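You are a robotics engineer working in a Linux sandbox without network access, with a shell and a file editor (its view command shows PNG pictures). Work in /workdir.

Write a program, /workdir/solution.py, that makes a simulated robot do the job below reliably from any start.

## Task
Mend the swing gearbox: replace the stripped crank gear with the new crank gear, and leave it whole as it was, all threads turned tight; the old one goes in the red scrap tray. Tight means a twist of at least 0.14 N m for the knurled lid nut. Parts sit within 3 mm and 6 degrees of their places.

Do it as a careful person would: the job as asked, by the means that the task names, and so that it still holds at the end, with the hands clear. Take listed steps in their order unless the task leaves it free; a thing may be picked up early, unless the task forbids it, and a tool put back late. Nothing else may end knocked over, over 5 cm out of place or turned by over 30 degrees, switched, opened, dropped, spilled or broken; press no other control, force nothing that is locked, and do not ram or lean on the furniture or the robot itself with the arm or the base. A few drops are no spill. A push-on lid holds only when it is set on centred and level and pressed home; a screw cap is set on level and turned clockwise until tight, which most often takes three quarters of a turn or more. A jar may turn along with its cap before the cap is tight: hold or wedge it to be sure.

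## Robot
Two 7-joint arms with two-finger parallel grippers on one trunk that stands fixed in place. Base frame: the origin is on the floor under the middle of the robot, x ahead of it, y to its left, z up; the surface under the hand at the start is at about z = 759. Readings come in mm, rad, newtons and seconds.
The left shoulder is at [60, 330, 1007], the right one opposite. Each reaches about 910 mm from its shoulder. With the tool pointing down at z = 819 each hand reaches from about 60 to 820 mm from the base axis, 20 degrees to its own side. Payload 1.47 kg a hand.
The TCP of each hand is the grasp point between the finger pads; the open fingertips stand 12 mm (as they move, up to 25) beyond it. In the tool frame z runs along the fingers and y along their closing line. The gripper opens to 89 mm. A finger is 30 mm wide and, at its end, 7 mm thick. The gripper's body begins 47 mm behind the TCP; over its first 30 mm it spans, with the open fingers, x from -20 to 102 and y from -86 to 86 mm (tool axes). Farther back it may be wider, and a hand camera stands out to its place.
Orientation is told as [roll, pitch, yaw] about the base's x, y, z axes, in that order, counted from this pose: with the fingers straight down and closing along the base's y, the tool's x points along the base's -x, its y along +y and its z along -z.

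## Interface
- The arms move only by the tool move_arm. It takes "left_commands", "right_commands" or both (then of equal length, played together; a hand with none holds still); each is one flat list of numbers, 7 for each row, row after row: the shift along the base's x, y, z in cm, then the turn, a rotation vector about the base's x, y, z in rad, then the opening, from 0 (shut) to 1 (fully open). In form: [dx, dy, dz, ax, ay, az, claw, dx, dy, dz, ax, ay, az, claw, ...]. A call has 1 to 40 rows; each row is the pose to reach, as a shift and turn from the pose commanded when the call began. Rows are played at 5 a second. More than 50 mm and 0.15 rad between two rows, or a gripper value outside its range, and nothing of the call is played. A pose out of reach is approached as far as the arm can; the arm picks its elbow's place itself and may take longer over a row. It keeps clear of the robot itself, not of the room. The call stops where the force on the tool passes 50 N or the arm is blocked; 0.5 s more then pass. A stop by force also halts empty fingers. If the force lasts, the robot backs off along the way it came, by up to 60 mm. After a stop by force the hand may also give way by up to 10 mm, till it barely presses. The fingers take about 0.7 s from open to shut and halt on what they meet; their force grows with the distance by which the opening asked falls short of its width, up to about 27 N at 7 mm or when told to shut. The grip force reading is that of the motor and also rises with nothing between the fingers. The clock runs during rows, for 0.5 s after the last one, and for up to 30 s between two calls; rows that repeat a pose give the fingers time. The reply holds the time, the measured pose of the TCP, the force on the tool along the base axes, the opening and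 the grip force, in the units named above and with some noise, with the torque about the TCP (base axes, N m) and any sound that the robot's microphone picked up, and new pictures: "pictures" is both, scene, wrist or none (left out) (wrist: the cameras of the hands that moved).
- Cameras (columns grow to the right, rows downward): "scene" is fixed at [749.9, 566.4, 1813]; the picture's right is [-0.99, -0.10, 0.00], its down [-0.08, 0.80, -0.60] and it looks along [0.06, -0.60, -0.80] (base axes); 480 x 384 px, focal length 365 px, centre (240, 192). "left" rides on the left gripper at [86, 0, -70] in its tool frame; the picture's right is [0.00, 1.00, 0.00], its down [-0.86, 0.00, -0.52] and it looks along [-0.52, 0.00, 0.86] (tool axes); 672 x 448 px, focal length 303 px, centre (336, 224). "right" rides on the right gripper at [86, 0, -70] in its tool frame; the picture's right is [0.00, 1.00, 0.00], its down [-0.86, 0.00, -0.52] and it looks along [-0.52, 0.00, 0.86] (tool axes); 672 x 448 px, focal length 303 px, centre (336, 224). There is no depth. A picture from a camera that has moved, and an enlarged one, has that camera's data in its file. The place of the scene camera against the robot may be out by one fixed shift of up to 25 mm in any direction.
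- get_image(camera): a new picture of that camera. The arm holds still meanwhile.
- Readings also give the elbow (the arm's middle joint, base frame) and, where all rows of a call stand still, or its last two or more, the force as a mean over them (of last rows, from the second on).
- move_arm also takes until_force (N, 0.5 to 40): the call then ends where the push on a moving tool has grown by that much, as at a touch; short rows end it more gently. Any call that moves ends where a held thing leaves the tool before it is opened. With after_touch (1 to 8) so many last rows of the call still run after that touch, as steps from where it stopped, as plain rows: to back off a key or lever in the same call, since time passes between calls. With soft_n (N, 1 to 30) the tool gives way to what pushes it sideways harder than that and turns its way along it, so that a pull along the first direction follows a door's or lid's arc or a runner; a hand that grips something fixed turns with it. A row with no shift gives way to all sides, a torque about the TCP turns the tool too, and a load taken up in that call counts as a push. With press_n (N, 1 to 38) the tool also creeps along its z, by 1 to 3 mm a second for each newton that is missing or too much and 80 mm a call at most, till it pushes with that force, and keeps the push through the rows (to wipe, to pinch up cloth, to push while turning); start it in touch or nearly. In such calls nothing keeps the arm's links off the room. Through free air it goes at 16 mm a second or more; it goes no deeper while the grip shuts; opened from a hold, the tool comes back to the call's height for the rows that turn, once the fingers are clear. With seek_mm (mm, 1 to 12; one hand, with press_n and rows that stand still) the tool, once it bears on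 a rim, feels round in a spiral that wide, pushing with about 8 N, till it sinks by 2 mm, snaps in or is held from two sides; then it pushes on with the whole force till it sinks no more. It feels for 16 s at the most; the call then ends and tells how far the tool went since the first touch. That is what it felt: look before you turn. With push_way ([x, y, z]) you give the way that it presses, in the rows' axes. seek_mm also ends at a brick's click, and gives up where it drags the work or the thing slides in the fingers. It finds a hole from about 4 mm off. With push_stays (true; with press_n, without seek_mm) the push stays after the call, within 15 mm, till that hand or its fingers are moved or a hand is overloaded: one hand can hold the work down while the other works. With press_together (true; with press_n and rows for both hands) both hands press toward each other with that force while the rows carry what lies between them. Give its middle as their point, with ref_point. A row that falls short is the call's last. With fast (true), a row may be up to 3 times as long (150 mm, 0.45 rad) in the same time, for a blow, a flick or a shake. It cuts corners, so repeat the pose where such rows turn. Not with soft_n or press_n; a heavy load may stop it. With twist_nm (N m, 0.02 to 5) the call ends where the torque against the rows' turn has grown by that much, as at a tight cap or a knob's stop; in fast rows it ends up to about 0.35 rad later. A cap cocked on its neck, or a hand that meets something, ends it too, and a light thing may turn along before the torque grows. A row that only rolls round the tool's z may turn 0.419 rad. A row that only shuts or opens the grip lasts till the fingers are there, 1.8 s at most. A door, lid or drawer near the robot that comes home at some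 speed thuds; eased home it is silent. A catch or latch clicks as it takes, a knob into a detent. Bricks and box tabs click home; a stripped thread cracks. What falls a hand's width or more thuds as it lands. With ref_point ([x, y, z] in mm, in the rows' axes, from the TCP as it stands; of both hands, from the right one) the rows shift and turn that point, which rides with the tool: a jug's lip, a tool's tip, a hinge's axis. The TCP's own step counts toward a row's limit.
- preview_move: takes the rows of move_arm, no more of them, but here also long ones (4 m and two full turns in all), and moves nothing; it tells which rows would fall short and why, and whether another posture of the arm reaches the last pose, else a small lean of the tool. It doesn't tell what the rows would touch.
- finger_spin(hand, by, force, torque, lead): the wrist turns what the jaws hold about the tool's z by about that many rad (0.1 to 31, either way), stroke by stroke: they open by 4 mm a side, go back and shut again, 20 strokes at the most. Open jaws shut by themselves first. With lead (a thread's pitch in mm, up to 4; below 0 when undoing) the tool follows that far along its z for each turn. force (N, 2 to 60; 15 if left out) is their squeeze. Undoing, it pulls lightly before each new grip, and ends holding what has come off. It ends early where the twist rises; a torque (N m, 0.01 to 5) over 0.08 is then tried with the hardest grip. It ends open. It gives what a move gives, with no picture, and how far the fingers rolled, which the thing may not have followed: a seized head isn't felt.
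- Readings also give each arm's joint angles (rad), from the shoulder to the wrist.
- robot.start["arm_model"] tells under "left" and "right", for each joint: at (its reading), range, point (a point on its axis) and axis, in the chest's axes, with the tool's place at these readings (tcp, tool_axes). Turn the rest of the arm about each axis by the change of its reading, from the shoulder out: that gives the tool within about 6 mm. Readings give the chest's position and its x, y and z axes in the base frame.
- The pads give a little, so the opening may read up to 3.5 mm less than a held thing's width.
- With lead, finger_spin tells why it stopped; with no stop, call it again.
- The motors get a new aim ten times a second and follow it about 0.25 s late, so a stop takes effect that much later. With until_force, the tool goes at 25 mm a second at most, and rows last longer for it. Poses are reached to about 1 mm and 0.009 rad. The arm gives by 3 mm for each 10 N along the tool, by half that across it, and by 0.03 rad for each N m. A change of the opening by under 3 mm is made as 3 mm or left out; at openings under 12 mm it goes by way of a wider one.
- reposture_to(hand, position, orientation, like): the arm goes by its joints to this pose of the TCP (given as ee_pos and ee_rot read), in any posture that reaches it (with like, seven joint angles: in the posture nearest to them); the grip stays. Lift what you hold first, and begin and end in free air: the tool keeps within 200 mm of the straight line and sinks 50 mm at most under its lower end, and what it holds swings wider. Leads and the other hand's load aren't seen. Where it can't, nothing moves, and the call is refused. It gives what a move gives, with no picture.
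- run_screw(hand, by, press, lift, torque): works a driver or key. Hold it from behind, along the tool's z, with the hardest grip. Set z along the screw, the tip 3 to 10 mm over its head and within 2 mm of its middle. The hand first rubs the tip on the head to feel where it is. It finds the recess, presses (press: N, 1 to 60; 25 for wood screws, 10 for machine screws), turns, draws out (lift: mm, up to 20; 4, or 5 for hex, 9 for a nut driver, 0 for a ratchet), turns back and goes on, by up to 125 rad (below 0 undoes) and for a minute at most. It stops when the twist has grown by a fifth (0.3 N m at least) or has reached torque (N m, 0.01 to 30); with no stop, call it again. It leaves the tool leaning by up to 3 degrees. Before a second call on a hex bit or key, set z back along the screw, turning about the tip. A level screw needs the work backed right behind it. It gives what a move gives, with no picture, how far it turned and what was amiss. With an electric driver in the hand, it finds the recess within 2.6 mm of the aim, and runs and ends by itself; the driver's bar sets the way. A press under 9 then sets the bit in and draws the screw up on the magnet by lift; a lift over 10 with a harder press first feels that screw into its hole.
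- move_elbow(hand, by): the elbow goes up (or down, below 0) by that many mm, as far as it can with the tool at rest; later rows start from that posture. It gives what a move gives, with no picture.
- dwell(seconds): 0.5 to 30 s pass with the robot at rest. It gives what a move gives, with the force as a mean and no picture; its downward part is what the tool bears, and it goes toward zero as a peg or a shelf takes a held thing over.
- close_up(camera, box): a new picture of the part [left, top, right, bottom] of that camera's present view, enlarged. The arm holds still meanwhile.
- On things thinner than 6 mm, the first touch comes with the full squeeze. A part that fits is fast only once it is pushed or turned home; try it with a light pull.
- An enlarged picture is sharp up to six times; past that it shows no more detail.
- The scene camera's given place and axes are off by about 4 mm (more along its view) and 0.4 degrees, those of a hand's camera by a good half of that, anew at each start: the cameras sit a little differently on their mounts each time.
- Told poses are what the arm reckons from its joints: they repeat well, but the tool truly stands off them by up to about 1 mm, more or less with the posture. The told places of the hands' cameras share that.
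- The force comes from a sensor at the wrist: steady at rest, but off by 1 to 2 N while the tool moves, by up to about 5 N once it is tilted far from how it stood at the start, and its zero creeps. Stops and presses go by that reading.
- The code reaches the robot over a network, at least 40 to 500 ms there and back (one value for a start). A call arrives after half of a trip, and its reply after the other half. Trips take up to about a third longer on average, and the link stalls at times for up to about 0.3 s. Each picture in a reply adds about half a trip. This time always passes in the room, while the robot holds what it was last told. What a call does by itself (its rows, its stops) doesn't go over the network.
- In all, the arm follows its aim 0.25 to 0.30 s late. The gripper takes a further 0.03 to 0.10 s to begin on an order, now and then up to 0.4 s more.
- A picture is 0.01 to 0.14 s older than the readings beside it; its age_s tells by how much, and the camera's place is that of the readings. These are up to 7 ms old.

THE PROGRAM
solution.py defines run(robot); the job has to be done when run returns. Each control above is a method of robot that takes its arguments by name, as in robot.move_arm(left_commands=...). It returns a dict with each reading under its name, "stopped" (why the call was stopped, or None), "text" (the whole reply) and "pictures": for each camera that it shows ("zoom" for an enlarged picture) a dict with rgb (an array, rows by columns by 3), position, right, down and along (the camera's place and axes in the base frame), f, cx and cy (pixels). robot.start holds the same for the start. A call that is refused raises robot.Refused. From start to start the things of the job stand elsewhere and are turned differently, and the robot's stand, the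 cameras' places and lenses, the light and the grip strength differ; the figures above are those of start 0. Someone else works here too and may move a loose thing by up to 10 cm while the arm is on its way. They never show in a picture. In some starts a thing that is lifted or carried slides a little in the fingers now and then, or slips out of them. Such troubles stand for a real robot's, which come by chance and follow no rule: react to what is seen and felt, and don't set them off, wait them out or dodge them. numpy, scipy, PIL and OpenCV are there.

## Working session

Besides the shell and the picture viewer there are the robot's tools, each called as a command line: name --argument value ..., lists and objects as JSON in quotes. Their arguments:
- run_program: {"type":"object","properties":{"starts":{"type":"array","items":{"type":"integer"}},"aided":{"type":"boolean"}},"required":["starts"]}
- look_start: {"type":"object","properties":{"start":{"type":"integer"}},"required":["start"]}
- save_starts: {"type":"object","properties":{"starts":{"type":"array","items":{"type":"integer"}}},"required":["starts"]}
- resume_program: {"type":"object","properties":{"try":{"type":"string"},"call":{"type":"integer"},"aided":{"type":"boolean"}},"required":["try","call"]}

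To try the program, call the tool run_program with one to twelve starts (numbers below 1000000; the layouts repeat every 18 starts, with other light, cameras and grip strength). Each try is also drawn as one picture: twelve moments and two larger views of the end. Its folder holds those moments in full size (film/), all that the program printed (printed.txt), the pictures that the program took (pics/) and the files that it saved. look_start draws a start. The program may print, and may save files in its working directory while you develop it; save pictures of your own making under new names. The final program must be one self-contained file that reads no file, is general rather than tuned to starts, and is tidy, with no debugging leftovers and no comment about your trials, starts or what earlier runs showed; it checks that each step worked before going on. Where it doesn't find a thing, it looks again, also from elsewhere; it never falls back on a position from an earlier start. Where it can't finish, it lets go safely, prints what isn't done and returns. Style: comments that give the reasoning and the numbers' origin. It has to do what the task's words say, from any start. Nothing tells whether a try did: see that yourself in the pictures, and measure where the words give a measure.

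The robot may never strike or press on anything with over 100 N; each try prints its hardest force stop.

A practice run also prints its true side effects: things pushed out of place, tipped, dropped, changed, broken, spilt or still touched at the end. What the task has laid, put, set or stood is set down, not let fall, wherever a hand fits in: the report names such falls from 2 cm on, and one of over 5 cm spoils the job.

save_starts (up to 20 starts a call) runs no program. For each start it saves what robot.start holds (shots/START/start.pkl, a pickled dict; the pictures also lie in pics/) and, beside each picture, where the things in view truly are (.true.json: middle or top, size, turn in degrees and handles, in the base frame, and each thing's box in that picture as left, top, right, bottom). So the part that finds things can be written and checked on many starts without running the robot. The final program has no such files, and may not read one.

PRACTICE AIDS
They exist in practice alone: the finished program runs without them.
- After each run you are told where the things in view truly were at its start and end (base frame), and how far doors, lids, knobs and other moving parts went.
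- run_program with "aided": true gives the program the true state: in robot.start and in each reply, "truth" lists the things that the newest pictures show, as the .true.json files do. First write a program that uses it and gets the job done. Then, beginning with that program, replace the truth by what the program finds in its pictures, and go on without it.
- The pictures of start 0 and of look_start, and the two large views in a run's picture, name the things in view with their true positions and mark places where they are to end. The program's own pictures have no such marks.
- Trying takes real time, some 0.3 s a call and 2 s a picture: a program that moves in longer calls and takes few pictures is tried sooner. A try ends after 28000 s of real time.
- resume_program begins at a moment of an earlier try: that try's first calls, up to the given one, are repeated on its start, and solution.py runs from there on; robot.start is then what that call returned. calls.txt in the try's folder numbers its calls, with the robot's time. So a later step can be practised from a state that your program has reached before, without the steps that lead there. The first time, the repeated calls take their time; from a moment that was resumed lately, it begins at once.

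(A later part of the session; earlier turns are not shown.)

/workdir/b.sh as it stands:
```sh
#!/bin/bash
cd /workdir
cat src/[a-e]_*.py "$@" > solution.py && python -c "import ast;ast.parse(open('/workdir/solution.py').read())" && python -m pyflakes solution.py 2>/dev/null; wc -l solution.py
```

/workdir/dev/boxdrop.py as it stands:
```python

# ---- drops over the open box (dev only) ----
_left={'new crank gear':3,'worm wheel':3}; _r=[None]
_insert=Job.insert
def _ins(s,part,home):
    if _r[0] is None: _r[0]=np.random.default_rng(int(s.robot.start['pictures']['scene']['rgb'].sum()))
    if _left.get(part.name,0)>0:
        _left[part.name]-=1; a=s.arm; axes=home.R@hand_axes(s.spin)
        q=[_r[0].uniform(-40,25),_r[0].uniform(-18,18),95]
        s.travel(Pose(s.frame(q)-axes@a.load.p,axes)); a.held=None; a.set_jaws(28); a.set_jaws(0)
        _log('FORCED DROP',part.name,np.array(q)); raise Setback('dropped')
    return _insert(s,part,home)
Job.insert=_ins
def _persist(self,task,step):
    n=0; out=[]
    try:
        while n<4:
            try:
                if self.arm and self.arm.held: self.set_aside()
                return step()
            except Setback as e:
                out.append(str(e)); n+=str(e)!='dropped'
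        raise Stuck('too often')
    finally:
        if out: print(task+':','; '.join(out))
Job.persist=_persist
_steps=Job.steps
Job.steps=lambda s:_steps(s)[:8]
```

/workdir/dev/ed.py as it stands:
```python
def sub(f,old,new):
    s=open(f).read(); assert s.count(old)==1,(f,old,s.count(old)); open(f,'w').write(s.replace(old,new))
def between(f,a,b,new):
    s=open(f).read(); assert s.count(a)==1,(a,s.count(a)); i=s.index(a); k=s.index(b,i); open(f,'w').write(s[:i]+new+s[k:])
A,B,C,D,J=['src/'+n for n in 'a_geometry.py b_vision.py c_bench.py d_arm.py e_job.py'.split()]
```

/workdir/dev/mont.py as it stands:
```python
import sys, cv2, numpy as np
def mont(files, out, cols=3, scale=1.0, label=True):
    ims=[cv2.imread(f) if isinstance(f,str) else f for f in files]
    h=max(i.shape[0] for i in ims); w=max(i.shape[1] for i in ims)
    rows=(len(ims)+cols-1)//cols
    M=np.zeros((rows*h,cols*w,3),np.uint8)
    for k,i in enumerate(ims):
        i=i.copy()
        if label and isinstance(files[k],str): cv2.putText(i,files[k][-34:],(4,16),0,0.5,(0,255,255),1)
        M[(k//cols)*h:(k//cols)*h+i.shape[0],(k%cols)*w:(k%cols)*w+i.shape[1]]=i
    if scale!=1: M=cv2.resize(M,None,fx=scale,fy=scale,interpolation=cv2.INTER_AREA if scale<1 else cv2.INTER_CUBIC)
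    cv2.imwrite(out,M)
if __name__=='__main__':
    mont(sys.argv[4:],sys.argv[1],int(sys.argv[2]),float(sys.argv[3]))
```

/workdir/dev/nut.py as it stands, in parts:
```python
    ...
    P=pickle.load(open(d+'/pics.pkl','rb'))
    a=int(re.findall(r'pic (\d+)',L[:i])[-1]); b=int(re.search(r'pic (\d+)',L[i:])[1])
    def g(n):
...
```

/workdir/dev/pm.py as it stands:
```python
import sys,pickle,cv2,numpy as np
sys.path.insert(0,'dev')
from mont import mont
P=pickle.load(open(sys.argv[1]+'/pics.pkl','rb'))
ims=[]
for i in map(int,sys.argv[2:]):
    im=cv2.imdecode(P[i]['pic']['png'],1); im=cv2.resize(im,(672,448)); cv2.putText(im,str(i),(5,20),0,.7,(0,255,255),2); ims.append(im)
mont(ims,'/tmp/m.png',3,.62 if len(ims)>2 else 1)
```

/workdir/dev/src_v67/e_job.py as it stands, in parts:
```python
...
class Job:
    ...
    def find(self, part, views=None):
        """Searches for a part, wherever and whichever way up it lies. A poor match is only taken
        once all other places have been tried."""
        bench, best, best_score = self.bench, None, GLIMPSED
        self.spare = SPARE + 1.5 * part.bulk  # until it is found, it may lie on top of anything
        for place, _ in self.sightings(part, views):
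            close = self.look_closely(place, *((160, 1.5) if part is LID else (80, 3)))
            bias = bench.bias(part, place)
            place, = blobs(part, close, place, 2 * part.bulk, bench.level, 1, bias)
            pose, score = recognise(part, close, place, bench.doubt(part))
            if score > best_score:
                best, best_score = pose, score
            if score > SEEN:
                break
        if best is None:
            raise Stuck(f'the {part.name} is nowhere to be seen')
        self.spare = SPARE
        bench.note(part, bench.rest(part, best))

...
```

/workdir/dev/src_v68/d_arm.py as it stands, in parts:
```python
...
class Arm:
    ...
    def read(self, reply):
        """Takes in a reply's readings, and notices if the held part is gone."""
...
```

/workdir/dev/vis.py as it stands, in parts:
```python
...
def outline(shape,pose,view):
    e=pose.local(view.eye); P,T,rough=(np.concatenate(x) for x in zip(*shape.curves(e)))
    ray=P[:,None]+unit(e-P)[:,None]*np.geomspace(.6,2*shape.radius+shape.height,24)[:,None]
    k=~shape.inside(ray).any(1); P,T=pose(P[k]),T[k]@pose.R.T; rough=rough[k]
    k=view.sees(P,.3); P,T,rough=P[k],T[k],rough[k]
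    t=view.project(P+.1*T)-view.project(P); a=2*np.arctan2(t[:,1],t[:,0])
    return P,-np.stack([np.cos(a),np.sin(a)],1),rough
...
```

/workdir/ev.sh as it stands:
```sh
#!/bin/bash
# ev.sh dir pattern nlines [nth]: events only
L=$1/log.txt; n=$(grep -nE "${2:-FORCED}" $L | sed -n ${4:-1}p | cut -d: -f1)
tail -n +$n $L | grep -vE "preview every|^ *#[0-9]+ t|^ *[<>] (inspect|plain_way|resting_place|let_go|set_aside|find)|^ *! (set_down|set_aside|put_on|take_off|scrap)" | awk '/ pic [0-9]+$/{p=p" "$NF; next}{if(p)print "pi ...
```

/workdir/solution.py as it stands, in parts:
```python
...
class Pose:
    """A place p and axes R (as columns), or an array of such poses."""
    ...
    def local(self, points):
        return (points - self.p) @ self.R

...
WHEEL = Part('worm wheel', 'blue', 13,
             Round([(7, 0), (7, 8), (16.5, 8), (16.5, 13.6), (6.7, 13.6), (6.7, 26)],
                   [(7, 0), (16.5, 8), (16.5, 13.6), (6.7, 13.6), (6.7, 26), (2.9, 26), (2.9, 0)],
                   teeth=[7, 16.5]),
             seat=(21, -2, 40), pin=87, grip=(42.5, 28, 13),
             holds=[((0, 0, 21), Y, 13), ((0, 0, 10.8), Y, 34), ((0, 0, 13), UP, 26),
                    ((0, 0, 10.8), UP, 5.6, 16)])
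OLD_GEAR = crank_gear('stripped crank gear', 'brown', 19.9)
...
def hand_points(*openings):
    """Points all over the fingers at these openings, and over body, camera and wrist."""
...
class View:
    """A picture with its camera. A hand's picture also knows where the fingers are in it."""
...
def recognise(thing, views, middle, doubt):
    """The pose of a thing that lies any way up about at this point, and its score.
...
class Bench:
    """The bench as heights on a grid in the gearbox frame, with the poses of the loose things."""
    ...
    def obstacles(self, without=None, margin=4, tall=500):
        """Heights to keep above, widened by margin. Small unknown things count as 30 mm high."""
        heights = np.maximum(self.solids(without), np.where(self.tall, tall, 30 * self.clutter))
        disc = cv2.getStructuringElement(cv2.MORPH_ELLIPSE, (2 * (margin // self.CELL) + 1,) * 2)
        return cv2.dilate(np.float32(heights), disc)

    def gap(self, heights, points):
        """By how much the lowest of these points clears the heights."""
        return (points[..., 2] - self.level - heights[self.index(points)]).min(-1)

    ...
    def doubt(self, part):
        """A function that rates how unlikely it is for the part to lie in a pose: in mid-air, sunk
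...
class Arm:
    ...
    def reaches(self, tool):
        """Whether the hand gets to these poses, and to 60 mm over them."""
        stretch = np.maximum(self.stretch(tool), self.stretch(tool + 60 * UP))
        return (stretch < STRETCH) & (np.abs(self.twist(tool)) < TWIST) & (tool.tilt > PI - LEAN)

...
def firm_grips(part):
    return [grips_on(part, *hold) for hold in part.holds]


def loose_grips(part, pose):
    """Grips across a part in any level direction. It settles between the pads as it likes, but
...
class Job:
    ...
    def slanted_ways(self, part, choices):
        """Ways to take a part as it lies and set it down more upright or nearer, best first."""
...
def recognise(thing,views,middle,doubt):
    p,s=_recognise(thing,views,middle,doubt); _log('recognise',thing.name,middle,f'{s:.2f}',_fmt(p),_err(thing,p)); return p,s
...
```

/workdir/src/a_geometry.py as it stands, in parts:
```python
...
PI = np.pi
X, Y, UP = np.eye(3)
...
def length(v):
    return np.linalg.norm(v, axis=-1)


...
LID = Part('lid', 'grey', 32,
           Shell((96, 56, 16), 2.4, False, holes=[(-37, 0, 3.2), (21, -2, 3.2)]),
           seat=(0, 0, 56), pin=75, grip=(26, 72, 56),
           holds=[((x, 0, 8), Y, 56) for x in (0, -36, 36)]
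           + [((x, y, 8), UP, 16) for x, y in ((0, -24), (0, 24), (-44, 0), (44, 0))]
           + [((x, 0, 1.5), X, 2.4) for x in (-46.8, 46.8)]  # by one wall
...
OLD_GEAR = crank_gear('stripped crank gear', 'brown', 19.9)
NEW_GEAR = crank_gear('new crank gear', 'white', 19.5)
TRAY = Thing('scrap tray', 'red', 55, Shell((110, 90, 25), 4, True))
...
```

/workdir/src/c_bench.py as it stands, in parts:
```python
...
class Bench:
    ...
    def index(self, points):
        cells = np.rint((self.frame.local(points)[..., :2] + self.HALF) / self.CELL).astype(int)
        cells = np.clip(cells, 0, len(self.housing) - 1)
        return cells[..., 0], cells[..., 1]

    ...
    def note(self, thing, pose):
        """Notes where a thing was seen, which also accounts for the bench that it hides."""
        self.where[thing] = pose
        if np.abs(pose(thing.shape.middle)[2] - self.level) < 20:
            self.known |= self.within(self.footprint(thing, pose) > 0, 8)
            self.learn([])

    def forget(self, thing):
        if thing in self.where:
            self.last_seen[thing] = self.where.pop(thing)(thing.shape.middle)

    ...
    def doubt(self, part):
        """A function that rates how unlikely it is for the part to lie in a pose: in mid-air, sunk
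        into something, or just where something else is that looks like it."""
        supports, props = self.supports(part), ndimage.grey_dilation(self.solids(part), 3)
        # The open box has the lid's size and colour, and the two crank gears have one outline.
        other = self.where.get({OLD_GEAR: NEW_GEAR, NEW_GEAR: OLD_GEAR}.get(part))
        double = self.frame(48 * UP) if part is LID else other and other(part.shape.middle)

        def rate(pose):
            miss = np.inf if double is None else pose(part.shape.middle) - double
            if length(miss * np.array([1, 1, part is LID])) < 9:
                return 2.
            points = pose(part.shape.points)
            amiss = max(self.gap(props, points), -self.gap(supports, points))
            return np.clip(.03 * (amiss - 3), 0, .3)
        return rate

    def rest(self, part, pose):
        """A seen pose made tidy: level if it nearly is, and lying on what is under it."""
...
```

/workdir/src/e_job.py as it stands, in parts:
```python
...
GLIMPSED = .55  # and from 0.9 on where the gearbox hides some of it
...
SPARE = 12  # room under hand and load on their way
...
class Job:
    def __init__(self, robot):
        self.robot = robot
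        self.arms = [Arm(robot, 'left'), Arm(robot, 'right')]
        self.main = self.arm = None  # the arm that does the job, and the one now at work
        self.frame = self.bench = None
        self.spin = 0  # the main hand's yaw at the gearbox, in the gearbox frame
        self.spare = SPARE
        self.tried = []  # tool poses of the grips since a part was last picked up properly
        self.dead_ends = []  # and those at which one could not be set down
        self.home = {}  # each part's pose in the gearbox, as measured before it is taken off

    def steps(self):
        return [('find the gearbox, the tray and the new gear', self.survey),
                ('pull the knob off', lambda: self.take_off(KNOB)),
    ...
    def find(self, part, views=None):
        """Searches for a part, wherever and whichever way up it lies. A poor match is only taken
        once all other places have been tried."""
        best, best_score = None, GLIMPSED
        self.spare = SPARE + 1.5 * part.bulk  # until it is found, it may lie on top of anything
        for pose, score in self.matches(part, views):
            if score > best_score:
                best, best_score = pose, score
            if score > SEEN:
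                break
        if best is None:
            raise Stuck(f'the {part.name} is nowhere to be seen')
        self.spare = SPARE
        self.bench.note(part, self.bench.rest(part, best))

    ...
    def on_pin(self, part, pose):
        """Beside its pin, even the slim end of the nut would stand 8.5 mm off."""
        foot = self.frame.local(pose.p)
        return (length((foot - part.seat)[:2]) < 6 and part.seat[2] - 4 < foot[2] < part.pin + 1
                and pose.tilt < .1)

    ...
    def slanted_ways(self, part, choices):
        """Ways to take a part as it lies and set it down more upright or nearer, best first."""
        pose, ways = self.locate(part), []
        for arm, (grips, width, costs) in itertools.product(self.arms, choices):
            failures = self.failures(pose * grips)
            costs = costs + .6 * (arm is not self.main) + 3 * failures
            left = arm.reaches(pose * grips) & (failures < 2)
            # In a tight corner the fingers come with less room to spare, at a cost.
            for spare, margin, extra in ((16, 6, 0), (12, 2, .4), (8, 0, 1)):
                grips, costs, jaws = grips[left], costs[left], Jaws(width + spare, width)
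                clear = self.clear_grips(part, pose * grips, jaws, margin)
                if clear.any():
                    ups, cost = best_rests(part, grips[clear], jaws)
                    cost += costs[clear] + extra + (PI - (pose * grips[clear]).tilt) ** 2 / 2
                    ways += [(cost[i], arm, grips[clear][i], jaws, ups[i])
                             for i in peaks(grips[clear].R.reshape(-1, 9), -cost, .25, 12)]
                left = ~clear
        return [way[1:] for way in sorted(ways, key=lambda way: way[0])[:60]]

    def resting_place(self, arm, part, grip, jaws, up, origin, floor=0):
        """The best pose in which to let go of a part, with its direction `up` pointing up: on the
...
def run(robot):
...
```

```bash
cd /workdir; python - <<'E'
exec(open('dev/ed.py').read())
between(C,"        # The open box has the lid's size and colour","            points = pose(part.shape.points)\n            amiss",'''        double = self.where.get({OLD_GEAR: NEW_GEAR, NEW_GEAR: OLD_GEAR}.get(part))

        def rate(pose):
            # The open box has the lid's size and colour, and the two crank gears have one outline.
            middle = pose(part.shape.middle)
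            if (part is LID and length(middle - self.frame(48 * UP)) < 9
                    or double and length((middle - double(part.shape.middle))[:2]) < 9):
                return 2.
''')
sub(J,'''        self.spare = SPARE
        self.bench.note(part, self.bench.rest(part, best))
''','''        self.spare = SPARE
        for other, pose in list(bench.where.items()):  # in falling it may have knocked others away
            apart = length(pose(other.shape.middle) - best(part.shape.middle))
            if other is not TRAY and not self.on_pin(other, pose) and apart < part.bulk + other.bulk:
                bench.forget(other)
        bench.note(part, bench.rest(part, best))
''')
sub(J,'''        best, best_score = None, GLIMPSED
''','''        bench, best, best_score = self.bench, None, GLIMPSED
''')
sub(J,'''            if other is not TRAY and not self.on_pin(other, pose) and apart < part.bulk + other.bulk:
''','''            if apart < part.bulk + other.bulk and not (other is TRAY or self.on_pin(other, pose)):
''')
E
awk 'length>100{print FILENAME": "FNR}' src/*.py
for d in runs/082*; do grep -A14 "> take .*,5\.[68]" $d/log.txt | grep -E "> take|^ *[!] take|judge" | cut -c1-150; grep -A32 "> take .*,5\.[68]" $d/log.txt | grep -E "> set_down|! set_down"| cut -c1-150; done
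```

```text
  > take new crank gear <[-38.8   0.    2.9] hd 90 tilt 90.0> [13.80,5.80] 
    judge inspect new crank gear 0.88 <[612.7 -23.6 818.6] yaw -68 lean 59> ERR [-0.23 -0.96 -0.12] 
  > set_down <[656.7 134.7 769.2] hd -15 tilt 30.0> 
  > take new crank gear <[-38.8   6.    2.9] hd 90 tilt 90.0> [13.80,5.80] 
    judge inspect new crank gear 1.06 <[ 615.7 -122.5  819.2] yaw -84 lean 56> ERR [-0.21 -0.3   1.04] 
  > take new crank gear <[-40.8   0.    2.9] hd 90 tilt 90.0> [17.80,5.80] 
    judge inspect new crank gear 1.26 <[ 605.5 -122.7  819. ] yaw -120 lean 57> ERR [-0.09 -0.07  0.86] 
  > take worm wheel <[-27.4  25.5  10.8] hd -150 tilt 90.0> [17.60,5.60] 
    judge inspect worm wheel 1.43 <[ 600.7 -128.9  811.9] hd 97 tilt 72.2> ERR [-0.49 -0.54  0.88] 
  > take worm wheel <[-30.9  22.5  10.8] hd -135 tilt 90.0> [17.60,5.60] 
    judge inspect worm wheel 1.40 <[ 600.9 -128.1  811.3] hd 97 tilt 71.2> ERR [-0.38  0.16  0.48] 
  > set_down <[682.7 -25.5 768.9] hd -30 tilt 30.0> 
  > set_down <[683.7 -24.2 768.9] hd -45 tilt 30.0> 
  ! set_down Setback('it slipped out of the fingers') 
  > set_down <[670.7 -24.  765.1] hd 83 tilt 45.0> 
  > set_down <[658.8   0.  765.1] hd 83 tilt 45.0> 
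  > take new crank gear <[-38.8   6.    2.9] hd 90 tilt 90.0> [13.80,5.80] 
    judge inspect new crank gear 1.03 <[514.7 -74.4 819.2] yaw -76 lean 57> ERR [ 0.32 -1.01  0.22] ALT
  > set_down <[689.7  68.9 768.7] hd -0 tilt 30.0> 
```

```bash
cd /workdir; ./b.sh dev/hook.py dev/boxdrop.py; grep -B3 -A3 "! set_down Setback('it slipped" runs/082_start3007/log.txt | cut -c1-260
```

```text
1992 solution.py
   #463 t1090.6 r 2r <[ 593.6 -144.9  880.9] yaw 149 lean 33> F [-0.1 -1.2 -1.2] w 6.1 j [ 0.42  0.24 -0.18  2.13  0.96  0.55  0.01] e 272  
   #464 t1098.5 r 36r <[659.8   0.2 817.1] yaw -135 lean 60> F [2.8 0.2 1. ] w 5.5 j [ 1.18  1.11 -0.66  1.26 -0.56  1.01  0.39] e 94  
   #465 t1101.8 r 13r <[660.1   1.1 784.2] yaw -135 lean 60> F [2.9 0.4 1.2] w 0.0 j [ 1.16  1.18 -0.64  1.22 -0.56  1.    0.41] e 74 {'until_force': 3} ['stopped in row 13 (right hand): the held thing left the tool; the commanded pose is now the measured one'
  ! set_down Setback('it slipped out of the fingers') 
 ! shift Setback('it slipped out of the fingers') 
! put_on Setback('it slipped out of the fingers') 
> put_on new crank gear 
```

run_program --starts '[3006,3008,3010,3016]' --aided true

```text
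start 3006: the program ran to its end; ended at 1603 s after 627 calls; force stops 0; side effects: swing wheel on the floor; picture: runs/083_start3006/film.png
truly, at the start (base frame, mm): new crank gear middle [647.0, 138.0, 772.0], turned 40.0 degrees; gearbox lid middle [610.0, -42.0, 823.0], turned -90.0 degrees; knurled lid nut middle [610.0, -5.0, 841.0], turned -90.0 degrees; swing knob middle [608.0, -63.0, 847.0], turned -90.0 degrees; swing scrap top [505.0, 47.0, 763.0], turned -92.0 degrees; red scrap tray middle [505.0, 47.0, 771.0], turned -92.0 degrees
truly, at the end (base frame, mm): new crank gear middle [608.0, -36.0, 812.0], turned -1.0 degrees; gearbox lid middle [737.0, 174.0, 767.0], turned -114.0 degrees; knurled lid nut middle [603.0, 84.0, 769.0], turned -55.0 degrees; swing knob middle [520.0, -96.0, 773.0], turned -105.0 degrees; stripped crank gear middle [507.0, 47.0, 776.0], turned -90.0 degrees; swing scrap top [505.0, 48.0, 763.0], turned -92.0 degrees
truly, parts that move: press ram slides from 0 (shut) to 44 (open) mm: -0 at the start, -0 to -0 on the way, -0 at the end
fit the new crank gear: dropped; dropped; dropped
fit the worm wheel: dropped; dropped
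Giving up: the worm wheel is nowhere to be seen. Not done: fit the worm wheel.
calls 627 clock 1602.6 cpu 469

start 3008: the program ran to its end; ended at 883 s after 433 calls; force stops 0; side effects: none; picture: runs/083_start3008/film.png
truly, at the start (base frame, mm): new crank gear middle [439.0, -19.0, 772.0], turned 96.0 degrees; gearbox lid middle [510.0, -42.0, 823.0], turned -90.0 degrees; knurled lid nut middle [510.0, -5.0, 841.0], turned -90.0 degrees; swing knob middle [508.0, -63.0, 847.0], turned -90.0 degrees; swing scrap top [484.0, 135.0, 763.0], turned -69.0 degrees; red scrap tray middle [484.0, 135.0, 771.0], turned -69.0 degrees
truly, at the end (base frame, mm): new crank gear middle [508.0, -36.0, 812.0], turned -87.0 degrees; worm wheel middle [492.0, -21.0, 818.0], turned 49.0 degrees; gearbox lid middle [397.0, -121.0, 767.0], turned -89.0 degrees; knurled lid nut middle [552.0, 58.0, 769.0], turned 15.0 degrees; swing knob middle [625.0, 47.0, 773.0], turned -90.0 degrees; stripped crank gear middle [490.0, 123.0, 776.0], turned -90.0 degrees; swing scrap top [484.0, 134.0, 763.0], turned -69.0 degrees
truly, parts that move: press ram slides from 0 (shut) to 44 (open) mm: -0 at the start, -0 to -0 on the way, -0 at the end; press lever turns from 0 (shut) to 115 (open) degrees: -0 at the start, -0 to -0 on the way, -0 at the end
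fit the new crank gear: the new crank gear is not where it was; dropped; dropped; dropped
fit the worm wheel: dropped; there is no way to take hold of the worm wheel; there is no way to take hold of the worm wheel; there is no way to take hold of the worm wheel; there is no way to take hold of the worm wheel
Giving up: too often. Not done: fit the worm wheel.
calls 433 clock 883.0 cpu 186

start 3010: the program ran to its end; ended at 1029 s after 470 calls; force stops 0; side effects: none; picture: runs/083_start3010/film.png
truly, at the start (base frame, mm): new crank gear middle [519.0, -99.0, 772.0], turned -85.0 degrees; gearbox lid middle [610.0, -142.0, 823.0], turned -90.0 degrees; knurled lid nut middle [610.0, -105.0, 841.0], turned -90.0 degrees; swing knob middle [608.0, -163.0, 847.0], turned -90.0 degrees; swing scrap top [572.0, 39.0, 763.0], turned 8.0 degrees; red scrap tray middle [572.0, 39.0, 771.0], turned 8.0 degrees
truly, at the end (base frame, mm): new crank gear middle [608.0, -136.0, 812.0], turned 42.0 degrees; worm wheel middle [624.0, -120.0, 816.0], turned -168.0 degrees; gearbox lid middle [701.0, -28.0, 767.0], turned -45.0 degrees; knurled lid nut middle [628.0, -40.0, 769.0], turned 60.0 degrees; swing knob middle [521.0, -195.0, 773.0], turned -105.0 degrees; stripped crank gear middle [568.0, 38.0, 776.0], turned -89.0 degrees; swing scrap top [572.0, 43.0, 763.0], turned 10.0 degrees
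truly, parts that move: press ram slides from 0 (shut) to 44 (open) mm: -0 at the start, -0 to -0 on the way, -0 at the end; press lever turns from 0 (shut) to 115 (open) degrees: -0 at the start, -0 to -0 on the way, -0 at the end; third third small parts rack drawer slides from 0 (shut) to 125 (open) mm: 0 at the start, 0 to 0 on the way, 0 at the end; third right small parts rack drawer slides from 0 (shut) to 125 (open) mm: 0 at the start, 0 to 0 on the way, 0 at the end; bottom third small parts rack drawer slides from 0 (shut) to 125 (open) mm: 0 at the start, 0 to 0 on the way, 0 at the end; bottom right small parts rack drawer slides from 0 (shut) to 125 (open) mm: 0 at the start, 0 to 0 on the way, 0 at the end
fit the new crank gear: dropped; dropped; dropped
fit the worm wheel: dropped; there is no way to take hold of the worm wheel; there is no way to take hold of the worm wheel; there is no way to take hold of the worm wheel; there is no way to take hold of the worm wheel
Giving up: too often. Not done: fit the worm wheel.
calls 470 clock 1029.1 cpu 284

start 3016: the program ran to its end; ended at 1314 s after 598 calls; force stops 0; side effects: none; picture: runs/083_start3016/film.png
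truly, at the start (base frame, mm): new crank gear middle [493.0, 117.0, 772.0], turned 38.0 degrees; gearbox lid middle [567.0, -58.0, 823.0], turned -45.0 degrees; knurled lid nut middle [541.0, -32.0, 841.0], turned -45.0 degrees; swing knob middle [581.0, -74.0, 847.0], turned -45.0 degrees; swing scrap top [422.0, -20.0, 763.0], turned -92.0 degrees; red scrap tray middle [422.0, -20.0, 771.0], turned -92.0 degrees
truly, at the end (base frame, mm): new crank gear middle [561.0, -55.0, 812.0], turned -76.0 degrees; worm wheel middle [581.0, -74.0, 812.0], turned -23.0 degrees; gearbox lid middle [509.0, -160.0, 767.0], turned -45.0 degrees; knurled lid nut middle [516.0, 53.0, 769.0], turned 0.0 degrees; swing knob middle [593.0, 78.0, 773.0], turned -45.0 degrees; stripped crank gear middle [423.0, -13.0, 776.0], turned -60.0 degrees; swing scrap top [422.0, -20.0, 763.0], turned -92.0 degrees; sponge middle [495.0, 566.0, 916.0]; nail brush middle [580.0, 637.0, 917.0], turned -53.0 degrees
truly, parts that move: press ram slides from 0 (shut) to 44 (open) mm: -0 at the start, -0 to -0 on the way, -0 at the end; third third small parts rack drawer slides from 0 (shut) to 125 (open) mm: 0 at the start, 0 to 0 on the way, 0 at the end; bottom third small parts rack drawer slides from 0 (shut) to 125 (open) mm: 0 at the start, 0 to 0 on the way, 0 at the end; second second small parts rack drawer slides from 0 (shut) to 125 (open) mm: 0 at the start, 0 to 0 on the way, 0 at the end; top third small parts rack drawer slides from 0 (shut) to 125 (open) mm: 0 at the start, 0 to 0 on the way, 0 at the end; third left small parts rack drawer slides from 0 (shut) to 125 (open) mm: 0 at the start, 0 to 0 on the way, 0 at the end; top second small parts rack drawer slides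 from 0 (shut) to 125 (open) mm: 0 at the start, 0 to 0 on the way, 0 at the end; second left small parts rack drawer slides from 0 (shut) to 125 (open) mm: 0 at the start, 0 to 0 on the way, 0 at the end
fit the new crank gear: dropped; dropped; dropped
fit the worm wheel: dropped; dropped; dropped
The gearbox is mended.
calls 598 clock 1314.3 cpu 195
```

```bash
cd /workdir; ./ev.sh runs/083_start3008 "FORCED DROP worm" 7 1;  ./ev.sh runs/083_start3010 "FORCED DROP worm" 7 1
```

```text
FORCED DROP worm wheel [-29.05 -12.05 95. ]
> put_on worm wheel 
pics 61 62 63 64 65 66
recognise worm wheel [489.22 -25.41 812.2 ] 1.53 <[491.2 -21.4 829.3] yaw 154 lean 7> ERR [ 0.3 -1.36 -1.65]
> shift worm wheel 
! shift Setback('there is no way to take hold of the worm wheel') 
> put_on worm wheel 
FORCED DROP worm wheel [-23.61 9.2 95. ]
> put_on worm wheel 
pics 77 78 79 80 81 82
recognise worm wheel [ 608.33 -108.04 858. ] 0.53 <[ 601.4 -104. 854.2] yaw 0 lean 50> ERR [-12.69 15.88 29.81]
recognise worm wheel [ 631.08 -127.54 812.5 ] 1.40 <[ 628.9 -119.9 803.3] hd 57 tilt 23.3> ERR [-0.26 0.08 -0.74]
> shift worm wheel 
! shift Setback('there is no way to take hold of the worm wheel') 
```

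```bash
cd /workdir; python dev/pm.py runs/083_start3008 64 65 66; cp /tmp/m.png /tmp/m1.png; python - <<'E'
import pickle,cv2,numpy as np,subprocess
import re
L=open('runs/083_start3010/log.txt').read()
i=L.index('recognise worm wheel [ 631'); n=[int(x) for x in re.findall(r'pic (\d+)',L[:i])][-3:]
subprocess.run(['python','dev/pm.py','runs/083_start3010',*map(str,n)])
cv2.imwrite('/tmp/m.png',np.vstack([cv2.imread('/tmp/m1.png'),cv2.imread('/tmp/m.png')]))
E
```

```text
(no output)
```

View /tmp/m.png

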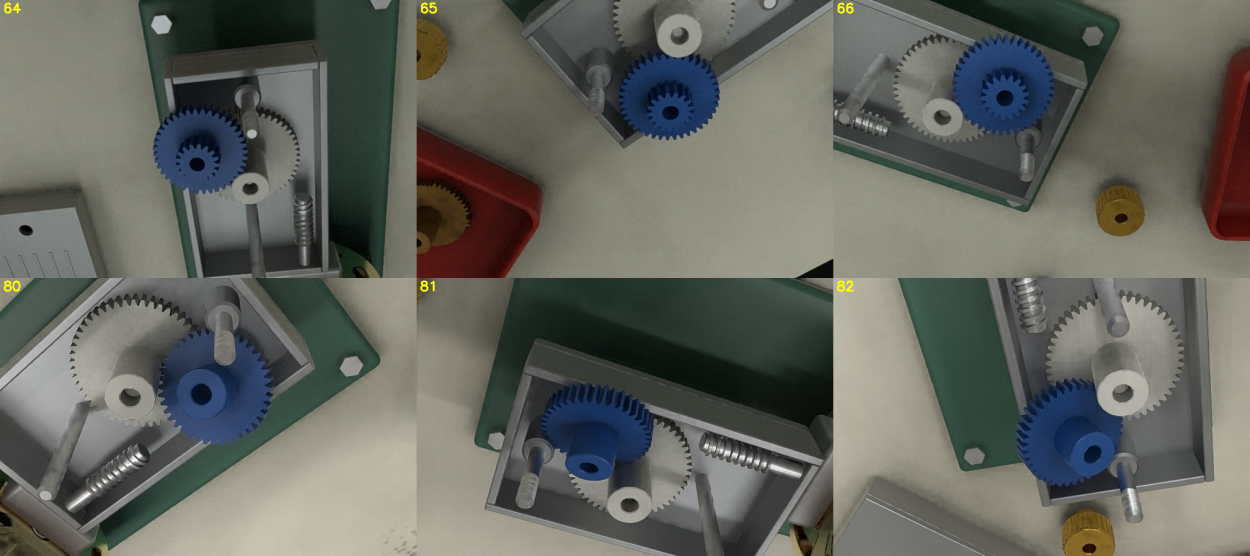

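```bash
cd /workdir; python - <<'E'
exec(open('dev/ed.py').read())
sub(A,'''             holds=[((0, 0, 21), Y, 13), ((0, 0, 10.8), Y, 34), ((0, 0, 13), UP, 26),
                    ((0, 0, 10.8), UP, 5.6, 16)])''','''             holds=[((0, 0, 21), Y, 13), ((0, 0, 10.8), Y, 34), ((0, 0, 2.5), Y, 14),
                    ((0, 0, 13), UP, 26), ((0, 0, 10.8), UP, 5.6, 16)])''')
E
cat > dev/off.py <<'E'
# offline job with a bench from a run's first pictures
import pickle,sys
exec(open('solution.py').read())
np.set_printoptions(suppress=True,precision=2,linewidth=200)
def load(d):
    P=pickle.load(open(d+'/pics.pkl','rb')); S=pickle.load(open(d+'/state.pkl','rb'))
    def view(i):
        q=P[i]; pic=dict(q['pic']); pic['rgb']=cv2.imdecode(pic['png'],1)[:,:,::-1].copy()
        w,s=S['cal'][q['side']]; return View(pic,w,Pose(*q['tool']),q['width'],s)
    job=Job.__new__(Job); job.frame=Pose(*S['frame']); job.tried=[]; job.dead_ends=[]; job.spin=0
    job.arms=[]
    for side in ('left','right'):
        a=Arm.__new__(Arm); a.side=side; a.sign=1 if side=='left' else -1; a.shoulder=np.array([60,330.*a.sign,1007]); job.arms.append(a)
    job.main=job.arm=job.arms[P[0]['side']!='left']
    job.bench=Bench(job.frame,[view(i) for i in range(3)])
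    return job,view,P
E
./b.sh; cat > /tmp/t.py <<'E'
exec(open('dev/off.py').read())
for d,ids,mid in (('runs/083_start3008',(64,65,66),[490,-22,817]),('runs/083_start3010',(80,81,82),[624,-120,816])):
    job,view,P=load(d); b=job.bench
    b.where[NEW_GEAR]=job.frame*Pose(NEW_GEAR.seat)
    pose,s=recognise(WHEEL,[view(i) for i in ids],np.array(mid,float),b.doubt(WHEEL))
    b.where[WHEEL]=pose=b.rest(WHEEL,pose); print(s,job.frame.local(pose.p),job.frame.local(pose(26*UP)),np.degrees(pose.tilt))
    for ch in firm_grips(WHEEL)+list(loose_grips(WHEEL,pose)):
        g,w,c=ch; T=pose*g; r=job.main.reaches(T)
        H=b.obstacles(WHEEL,0)
        gaps=b.gap(H,T[r](hand_points(w+8,w))) if r.any() else np.array([-99])
        ways=job.slanted_ways(WHEEL,[ch])
        print(round(w,1),len(c),r.sum(),'best gap',gaps.max().round(1),'ways',len(ways))
E
python /tmp/t.py
```

```text
1873 solution.py
1.5254878529813638 [-21.69 -19.13  71.3 ] [-19.94 -17.06  45.45] 174.02077352816463
13 1162 0 best gap -99 ways 0
34 15360 4120 best gap 0.8 ways 0
14 270 105 best gap 9.7 ways 31
26 1920 0 best gap -99 ways 0
5.6 960 0 best gap -99 ways 0
33.3 1920 580 best gap -9.5 ways 0
33.2 1920 524 best gap -9.0 ways 0
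33.1 1920 252 best gap -23.5 ways 0
33.0 1920 245 best gap -24.9 ways 0
33.1 1920 247 best gap -0.7 ways 0
33.2 1920 257 best gap -0.6 ways 0
33.3 1920 542 best gap -0.7 ways 0
33.3 1920 604 best gap -0.7 ways 0
33.4 1920 680 best gap -9.9 ways 0
33.4 1920 680 best gap -10.7 ways 0
33.4 1920 680 best gap -10.6 ways 0
33.3 1920 680 best gap -6.1 ways 0
1.3918563879949486 [-22.06  18.73  44.89] [-22.07   8.56  68.82] 23.03650351684265
13 1162 490 best gap 3.6 ways 3
34 15360 3880 best gap -4.2 ways 0
14 270 0 best gap -99 ways 0
26 1920 0 best gap -99 ways 0
5.6 960 0 best gap -99 ways 0
32.5 1920 634 best gap -9.7 ways 0
32.6 1920 680 best gap -2.1 ways 0
32.9 1920 680 best gap -11.9 ways 0
33.2 1920 580 best gap -12.2 ways 0
33.4 1920 504 best gap -11.6 ways 0
33.4 1920 476 best gap -2.3 ways 0
33.0 1920 226 best gap -2.2 ways 0
33.4 1920 221 best gap -2.3 ways 0
33.4 1920 222 best gap -24.8 ways 0
33.2 1920 229 best gap -26.6 ways 0
32.9 1920 480 best gap -2.1 ways 0
32.6 1920 522 best gap -9.9 ways 0
```

```bash
cd /workdir; python - <<'E'
exec(open('dev/ed.py').read())
sub(J,"((16, 6, 0), (12, 2, .4), (8, 0, 1))","((16, 6, 0), (12, 2, .4), (8, 0, 1), (5, 0, 2))")
E
./b.sh; cat >> /tmp/t.py <<'E'
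    for arm,grip,jaws,up in job.slanted_ways(WHEEL,firm_grips(WHEEL))[:12]:
        r=job.resting_place(arm,WHEEL,grip,jaws,up,pose*grip)
        print(arm.side,jaws,np.degrees(PI-(pose*grip).tilt).round(),up,r is not None)
E
python /tmp/t.py | grep -v "ways 0"; grep -A12 "> shift worm" runs/083_start3010/log.txt | head -14 | cut -c1-250
```

```text
1873 solution.py
1.5254878529813638 [-21.69 -19.13  71.3 ] [-19.94 -17.06  45.45] 174.02077352816463
14 270 105 best gap 9.7 ways 31
left Jaws(opening=26, width=14) 6.0 [-0.65  0.27 -0.71] True
left Jaws(opening=26, width=14) 6.0 [ 0.71  0.   -0.71] True
left Jaws(opening=26, width=14) 6.0 [-0.65 -0.27 -0.71] True
left Jaws(opening=26, width=14) 6.0 [-0.65  0.27 -0.71] True
left Jaws(opening=30, width=14) 6.0 [ 0.71  0.   -0.71] True
left Jaws(opening=30, width=14) 6.0 [-0.65 -0.27 -0.71] True
left Jaws(opening=30, width=14) 6.0 [-0.65 -0.27 -0.71] True
left Jaws(opening=22, width=14) 6.0 [ 0.71  0.   -0.71] True
left Jaws(opening=22, width=14) 6.0 [ 0.71  0.   -0.71] True
right Jaws(opening=26, width=14) 6.0 [-0.65  0.27 -0.71] True
right Jaws(opening=26, width=14) 6.0 [ 0.71  0.   -0.71] True
right Jaws(opening=26, width=14) 6.0 [-0.65 -0.27 -0.71] True
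1.3918563879949486 [-22.06  18.73  44.89] [-22.07   8.56  68.82] 23.03650351684265
13 1162 490 best gap 3.6 ways 3
right Jaws(opening=21, width=13) 16.0 [0. 0. 1.] True
left Jaws(opening=21, width=13) 16.0 [0. 0. 1.] True
left Jaws(opening=21, width=13) 16.0 [0. 0. 1.] True
 > shift worm wheel 
 ! shift Setback('there is no way to take hold of the worm wheel') 
! put_on Setback('there is no way to take hold of the worm wheel') 
> put_on worm wheel 
 > plain_way worm wheel 
  > find worm wheel 
   #415 preview every row is in reach
   #416 t916.5 r 27r <[ 586.5   16.1 1047.5] yaw -90 lean 6> F [ 0.2 -0.3 -0.2] w 88.8 j [ 0.49  0.48  0.13  1.19 -0.06  1.37 -0.95] e 236  
   #417 pic 83
   #418 preview every row is in reach
   #419 t918.3 r 4r <[ 609.1  -91.8 1049.6] yaw -90 lean 0> F [0.3 0.  0. ] w 88.8 j [ 0.34  0.45  0.1   1.2  -0.04  1.49 -1.14] e 241  
   #420 pic 84
   #421 preview every row is in reach
--
```

```bash
cd /workdir; cp -r src dev/src_v69; ./b.sh dev/hook.py
```

```text
1964 solution.py
```

run_program --starts '[5004,5005,5006,5007,5008,5009,5010,5011,5012,5013,5014,5015]' --aided true

```text
start 5004: the program ran to its end; ended at 636 s after 235 calls; force stops 0; side effects: none; picture: runs/084_start5004/film.png
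truly, at the start (base frame, mm): new crank gear middle [647.0, 138.0, 772.0], turned 40.0 degrees; gearbox lid middle [610.0, -42.0, 823.0], turned -90.0 degrees; knurled lid nut middle [610.0, -5.0, 841.0], turned -90.0 degrees; swing knob middle [608.0, -63.0, 847.0], turned -90.0 degrees; swing scrap top [505.0, 47.0, 763.0], turned -92.0 degrees; red scrap tray middle [505.0, 47.0, 771.0], turned -92.0 degrees
truly, at the end (base frame, mm): gearbox lid middle [610.0, -42.0, 823.0], turned -90.0 degrees; knurled lid nut middle [610.0, -5.0, 841.0], turned -70.0 degrees; swing knob middle [608.0, -63.0, 847.0], turned -90.0 degrees; stripped crank gear middle [507.0, 47.0, 776.0], turned -90.0 degrees; swing scrap top [505.0, 47.0, 763.0], turned -92.0 degrees
truly, parts that move: press ram slides from 0 (shut) to 44 (open) mm: -0 at the start, -0 to -0 on the way, -0 at the end
The gearbox is mended.
calls 235 clock 635.7 cpu 30

start 5005: the program ran to its end; ended at 681 s after 239 calls; force stops 0; side effects: none; picture: runs/084_start5005/film.png
truly, at the start (base frame, mm): new crank gear middle [674.0, 15.0, 772.0], turned -141.0 degrees; gearbox lid middle [610.0, -142.0, 823.0], turned -90.0 degrees; knurled lid nut middle [610.0, -105.0, 841.0], turned -90.0 degrees; swing knob middle [608.0, -163.0, 847.0], turned -90.0 degrees; swing scrap top [511.0, -113.0, 763.0], turned -101.0 degrees; red scrap tray middle [511.0, -113.0, 771.0], turned -101.0 degrees
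truly, at the end (base frame, mm): new crank gear middle [608.0, -136.0, 812.0], turned -139.0 degrees; gearbox lid middle [610.0, -142.0, 823.0], turned -90.0 degrees; knurled lid nut middle [610.0, -105.0, 841.0], turned 1.0 degrees; swing knob middle [608.0, -163.0, 847.0], turned -104.0 degrees; stripped crank gear middle [517.0, -109.0, 776.0], turned -75.0 degrees; swing scrap top [511.0, -113.0, 763.0], turned -101.0 degrees
truly, parts that move: press ram slides from 0 (shut) to 44 (open) mm: -0 at the start, -0 to -0 on the way, -0 at the end
The gearbox is mended.
calls 239 clock 680.4 cpu 31

start 5006: the program ran to its end; ended at 624 s after 244 calls; force stops 0; side effects: none; picture: runs/084_start5006/film.png
truly, at the start (base frame, mm): new crank gear middle [439.0, -19.0, 772.0], turned 96.0 degrees; gearbox lid middle [510.0, -42.0, 823.0], turned -90.0 degrees; knurled lid nut middle [510.0, -5.0, 841.0], turned -90.0 degrees; swing knob middle [508.0, -63.0, 847.0], turned -90.0 degrees; swing scrap top [484.0, 135.0, 763.0], turned -69.0 degrees; red scrap tray middle [484.0, 135.0, 771.0], turned -69.0 degrees
truly, at the end (base frame, mm): gearbox lid middle [510.0, -42.0, 823.0], turned -90.0 degrees; knurled lid nut middle [510.0, -5.0, 841.0], turned -85.0 degrees; swing knob middle [508.0, -63.0, 847.0], turned -90.0 degrees; stripped crank gear middle [487.0, 123.0, 776.0], turned -90.0 degrees; swing scrap top [484.0, 134.0, 763.0], turned -69.0 degrees
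truly, parts that move: press ram slides from 0 (shut) to 44 (open) mm: -0 at the start, -0 to -0 on the way, -0 at the end; press lever turns from 0 (shut) to 115 (open) degrees: -0 at the start, -0 to -0 on the way, -0 at the end
The gearbox is mended.
calls 244 clock 623.8 cpu 29

start 5007: the program ran to its end; ended at 696 s after 246 calls; force stops 0; side effects: none; picture: runs/084_start5007/film.png
truly, at the start (base frame, mm): new crank gear middle [597.0, 90.0, 772.0], turned 138.0 degrees; gearbox lid middle [510.0, -92.0, 823.0], turned -90.0 degrees; knurled lid nut middle [510.0, -55.0, 841.0], turned -90.0 degrees; swing knob middle [508.0, -113.0, 847.0], turned -90.0 degrees; swing scrap top [502.0, 58.0, 763.0], turned 92.0 degrees; red scrap tray middle [502.0, 58.0, 771.0], turned 92.0 degrees
truly, at the end (base frame, mm): gearbox lid middle [511.0, -92.0, 823.0], turned -90.0 degrees; knurled lid nut middle [510.0, -55.0, 841.0], turned -83.0 degrees; swing knob middle [508.0, -113.0, 847.0], turned -90.0 degrees; stripped crank gear middle [503.0, 50.0, 776.0], turned -90.0 degrees; swing scrap top [502.0, 58.0, 763.0], turned 92.0 degrees
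truly, parts that move: press ram slides from 0 (shut) to 44 (open) mm: -0 at the start, -0 to -0 on the way, -0 at the end
The gearbox is mended.
calls 246 clock 696.2 cpu 30

start 5008: the program ran to its end; ended at 609 s after 244 calls; force stops 0; side effects: none; picture: runs/084_start5008/film.png
truly, at the start (base frame, mm): new crank gear middle [519.0, -99.0, 772.0], turned -85.0 degrees; gearbox lid middle [610.0, -142.0, 823.0], turned -90.0 degrees; knurled lid nut middle [610.0, -105.0, 841.0], turned -90.0 degrees; swing knob middle [608.0, -163.0, 847.0], turned -90.0 degrees; swing scrap top [572.0, 39.0, 763.0], turned 8.0 degrees; red scrap tray middle [572.0, 39.0, 771.0], turned 8.0 degrees
truly, at the end (base frame, mm): new crank gear middle [608.0, -136.0, 812.0], turned -88.0 degrees; gearbox lid middle [611.0, -142.0, 823.0], turned -90.0 degrees; knurled lid nut middle [610.0, -105.0, 841.0], turned 62.0 degrees; swing knob middle [608.0, -163.0, 847.0], turned -90.0 degrees; stripped crank gear middle [580.0, 41.0, 776.0], turned -90.0 degrees; swing scrap top [572.0, 39.0, 763.0], turned 8.0 degrees
truly, parts that move: press ram slides from 0 (shut) to 44 (open) mm: -0 at the start, -0 to -0 on the way, -0 at the end
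The gearbox is mended.
calls 244 clock 609.0 cpu 31

start 5009: the program ran to its end; ended at 619 s after 238 calls; force stops 0; side effects: none; picture: runs/084_start5009/film.png
truly, at the start (base frame, mm): new crank gear middle [468.0, 399.0, 772.0], turned 22.0 degrees; gearbox lid middle [567.0, 437.0, 823.0], turned -45.0 degrees; knurled lid nut middle [541.0, 463.0, 841.0], turned -45.0 degrees; swing knob middle [580.0, 421.0, 847.0], turned -45.0 degrees; swing scrap top [428.0, 561.0, 763.0], turned 173.0 degrees; red scrap tray middle [428.0, 561.0, 771.0], turned 173.0 degrees
truly, at the end (base frame, mm): gearbox lid middle [568.0, 437.0, 823.0], turned -45.0 degrees; knurled lid nut middle [541.0, 463.0, 841.0], turned -28.0 degrees; swing knob middle [580.0, 421.0, 847.0], turned -45.0 degrees; stripped crank gear middle [436.0, 559.0, 776.0], turned -45.0 degrees; swing scrap top [428.0, 561.0, 763.0], turned 173.0 degrees; red scrap tray middle [428.0, 561.0, 771.0], turned 173.0 degrees
truly, parts that move: press ram slides from 0 (shut) to 44 (open) mm: -0 at the start, -0 to -0 on the way, -0 at the end; press lever turns from 0 (shut) to 115 (open) degrees: -0 at the start, -0 to -0 on the way, -0 at the end
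The gearbox is mended.
calls 238 clock 618.7 cpu 31

start 5010: the program ran to its end; ended at 645 s after 262 calls; force stops 0; side effects: none; picture: runs/084_start5010/film.png
truly, at the start (base frame, mm): new crank gear middle [515.0, 15.0, 772.0], turned -98.0 degrees; gearbox lid middle [610.0, -42.0, 823.0], turned -90.0 degrees; knurled lid nut middle [610.0, -5.0, 841.0], turned -90.0 degrees; swing knob middle [608.0, -63.0, 847.0], turned -90.0 degrees; swing scrap top [604.0, 146.0, 763.0], turned -51.0 degrees; red scrap tray middle [604.0, 146.0, 771.0], turned -51.0 degrees
truly, at the end (base frame, mm): gearbox lid middle [611.0, -42.0, 823.0], turned -90.0 degrees; knurled lid nut middle [610.0, -5.0, 841.0], turned -69.0 degrees; swing knob middle [608.0, -63.0, 847.0], turned -90.0 degrees; stripped crank gear middle [608.0, 139.0, 776.0], turned -90.0 degrees; swing scrap top [604.0, 146.0, 763.0], turned -51.0 degrees
truly, parts that move: press ram slides from 0 (shut) to 44 (open) mm: -0 at the start, -0 to -0 on the way, -0 at the end
The gearbox is mended.
calls 262 clock 644.6 cpu 51

start 5011: the program ran to its end; ended at 645 s after 245 calls; force stops 0; side effects: none; picture: runs/084_start5011/film.png
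truly, at the start (base frame, mm): new crank gear middle [633.0, 100.0, 772.0], turned 24.0 degrees; gearbox lid middle [560.0, -92.0, 823.0], turned -90.0 degrees; knurled lid nut middle [560.0, -55.0, 841.0], turned -90.0 degrees; swing knob middle [558.0, -113.0, 847.0], turned -90.0 degrees; swing scrap top [501.0, 35.0, 763.0], turned -87.0 degrees; red scrap tray middle [501.0, 35.0, 771.0], turned -87.0 degrees
truly, at the end (base frame, mm): gearbox lid middle [560.0, -92.0, 823.0], turned -90.0 degrees; knurled lid nut middle [560.0, -55.0, 841.0], turned -83.0 degrees; swing knob middle [558.0, -113.0, 847.0], turned 90.0 degrees; stripped crank gear middle [502.0, 29.0, 776.0], turned -90.0 degrees; swing scrap top [501.0, 35.0, 763.0], turned -87.0 degrees
truly, parts that move: press ram slides from 0 (shut) to 44 (open) mm: -0 at the start, -0 to -0 on the way, -0 at the end
The gearbox is mended.
calls 245 clock 645.1 cpu 30

start 5012: the program ran to its end; ended at 619 s after 237 calls; force stops 0; side effects: none; picture: runs/084_start5012/film.png
truly, at the start (base frame, mm): new crank gear middle [699.0, 95.0, 772.0], turned -138.0 degrees; gearbox lid middle [610.0, -42.0, 823.0], turned -90.0 degrees; knurled lid nut middle [610.0, -5.0, 841.0], turned -90.0 degrees; swing knob middle [608.0, -63.0, 847.0], turned -90.0 degrees; swing scrap top [586.0, 112.0, 763.0], turned 53.0 degrees; red scrap tray middle [586.0, 112.0, 771.0], turned 53.0 degrees
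truly, at the end (base frame, mm): gearbox lid middle [611.0, -42.0, 823.0], turned -90.0 degrees; knurled lid nut middle [610.0, -5.0, 841.0], turned -69.0 degrees; swing knob middle [608.0, -63.0, 847.0], turned -89.0 degrees; stripped crank gear middle [584.0, 111.0, 776.0], turned -90.0 degrees; swing scrap top [586.0, 112.0, 763.0], turned 53.0 degrees
truly, parts that move: press ram slides from 0 (shut) to 44 (open) mm: -0 at the start, -0 to -0 on the way, -0 at the end
The gearbox is mended.
calls 237 clock 618.7 cpu 29

start 5013: the program ran to its end; ended at 627 s after 239 calls; force stops 0; side effects: none; picture: runs/084_start5013/film.png
truly, at the start (base frame, mm): new crank gear middle [589.0, 42.0, 772.0], turned 131.0 degrees; gearbox lid middle [660.0, -92.0, 823.0], turned -90.0 degrees; knurled lid nut middle [660.0, -55.0, 841.0], turned -90.0 degrees; swing knob middle [658.0, -113.0, 847.0], turned -90.0 degrees; swing scrap top [563.0, -89.0, 763.0], turned 180.0 degrees; red scrap tray middle [563.0, -89.0, 771.0], turned 180.0 degrees
truly, at the end (base frame, mm): new crank gear middle [658.0, -86.0, 812.0], turned 132.0 degrees; gearbox lid middle [660.0, -92.0, 823.0], turned -90.0 degrees; knurled lid nut middle [660.0, -55.0, 841.0], turned -23.0 degrees; swing knob middle [658.0, -113.0, 847.0], turned -90.0 degrees; stripped crank gear middle [575.0, -87.0, 776.0], turned -89.0 degrees; swing scrap top [563.0, -89.0, 763.0], turned 180.0 degrees
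truly, parts that move: press ram slides from 0 (shut) to 44 (open) mm: -0 at the start, -0 to -0 on the way, -0 at the end
The gearbox is mended.
calls 239 clock 626.9 cpu 29

start 5014: the program ran to its end; ended at 619 s after 239 calls; force stops 0; side effects: none; picture: runs/084_start5014/film.png
truly, at the start (base frame, mm): new crank gear middle [493.0, 117.0, 772.0], turned 38.0 degrees; gearbox lid middle [567.0, -58.0, 823.0], turned -45.0 degrees; knurled lid nut middle [541.0, -32.0, 841.0], turned -45.0 degrees; swing knob middle [581.0, -74.0, 847.0], turned -45.0 degrees; swing scrap top [422.0, -20.0, 763.0], turned -92.0 degrees; red scrap tray middle [422.0, -20.0, 771.0], turned -92.0 degrees; new ball bearing middle [686.0, 333.0, 762.0], turned -45.0 degrees; sponge middle [495.0, 566.0, 916.0]; bare end shield middle [756.0, 276.0, 771.0], turned -25.0 degrees
truly, at the end (base frame, mm): new crank gear middle [562.0, -55.0, 812.0], turned 38.0 degrees; gearbox lid middle [568.0, -57.0, 823.0], turned -45.0 degrees; knurled lid nut middle [541.0, -32.0, 841.0], turned -14.0 degrees; swing knob middle [581.0, -74.0, 847.0], turned -45.0 degrees; stripped crank gear middle [421.0, -9.0, 776.0], turned -60.0 degrees; swing scrap top [422.0, -20.0, 763.0], turned -92.0 degrees; sponge middle [495.0, 566.0, 916.0]; nail brush middle [580.0, 637.0, 917.0], turned -53.0 degrees
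truly, parts that move: press ram slides from 0 (shut) to 44 (open) mm: -0 at the start, -0 to -0 on the way, -0 at the end
The gearbox is mended.
calls 239 clock 618.9 cpu 30

start 5015: the program ran to its end; ended at 708 s after 263 calls; force stops 0; side effects: none; picture: runs/084_start5015/film.png
truly, at the start (base frame, mm): new crank gear middle [516.0, 151.0, 772.0], turned 71.0 degrees; gearbox lid middle [560.0, -92.0, 823.0], turned -90.0 degrees; knurled lid nut middle [560.0, -55.0, 841.0], turned -90.0 degrees; swing knob middle [558.0, -113.0, 847.0], turned -90.0 degrees; swing scrap top [470.0, -16.0, 763.0], turned -102.0 degrees; red scrap tray middle [470.0, -16.0, 771.0], turned -102.0 degrees
truly, at the end (base frame, mm): new crank gear middle [558.0, -86.0, 812.0], turned 71.0 degrees; gearbox lid middle [561.0, -92.0, 823.0], turned -90.0 degrees; knurled lid nut middle [560.0, -55.0, 841.0], turned 9.0 degrees; swing knob middle [558.0, -113.0, 847.0], turned -81.0 degrees; stripped crank gear middle [471.0, -14.0, 776.0], turned -75.0 degrees; swing scrap top [470.0, -16.0, 763.0], turned -102.0 degrees
truly, parts that move: press ram slides from 0 (shut) to 44 (open) mm: -0 at the start, -0 to -0 on the way, -0 at the end; press lever turns from 0 (shut) to 115 (open) degrees: -0 at the start, -0 to -0 on the way, -0 at the end
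The gearbox is mended.
calls 263 clock 708.4 cpu 49
```

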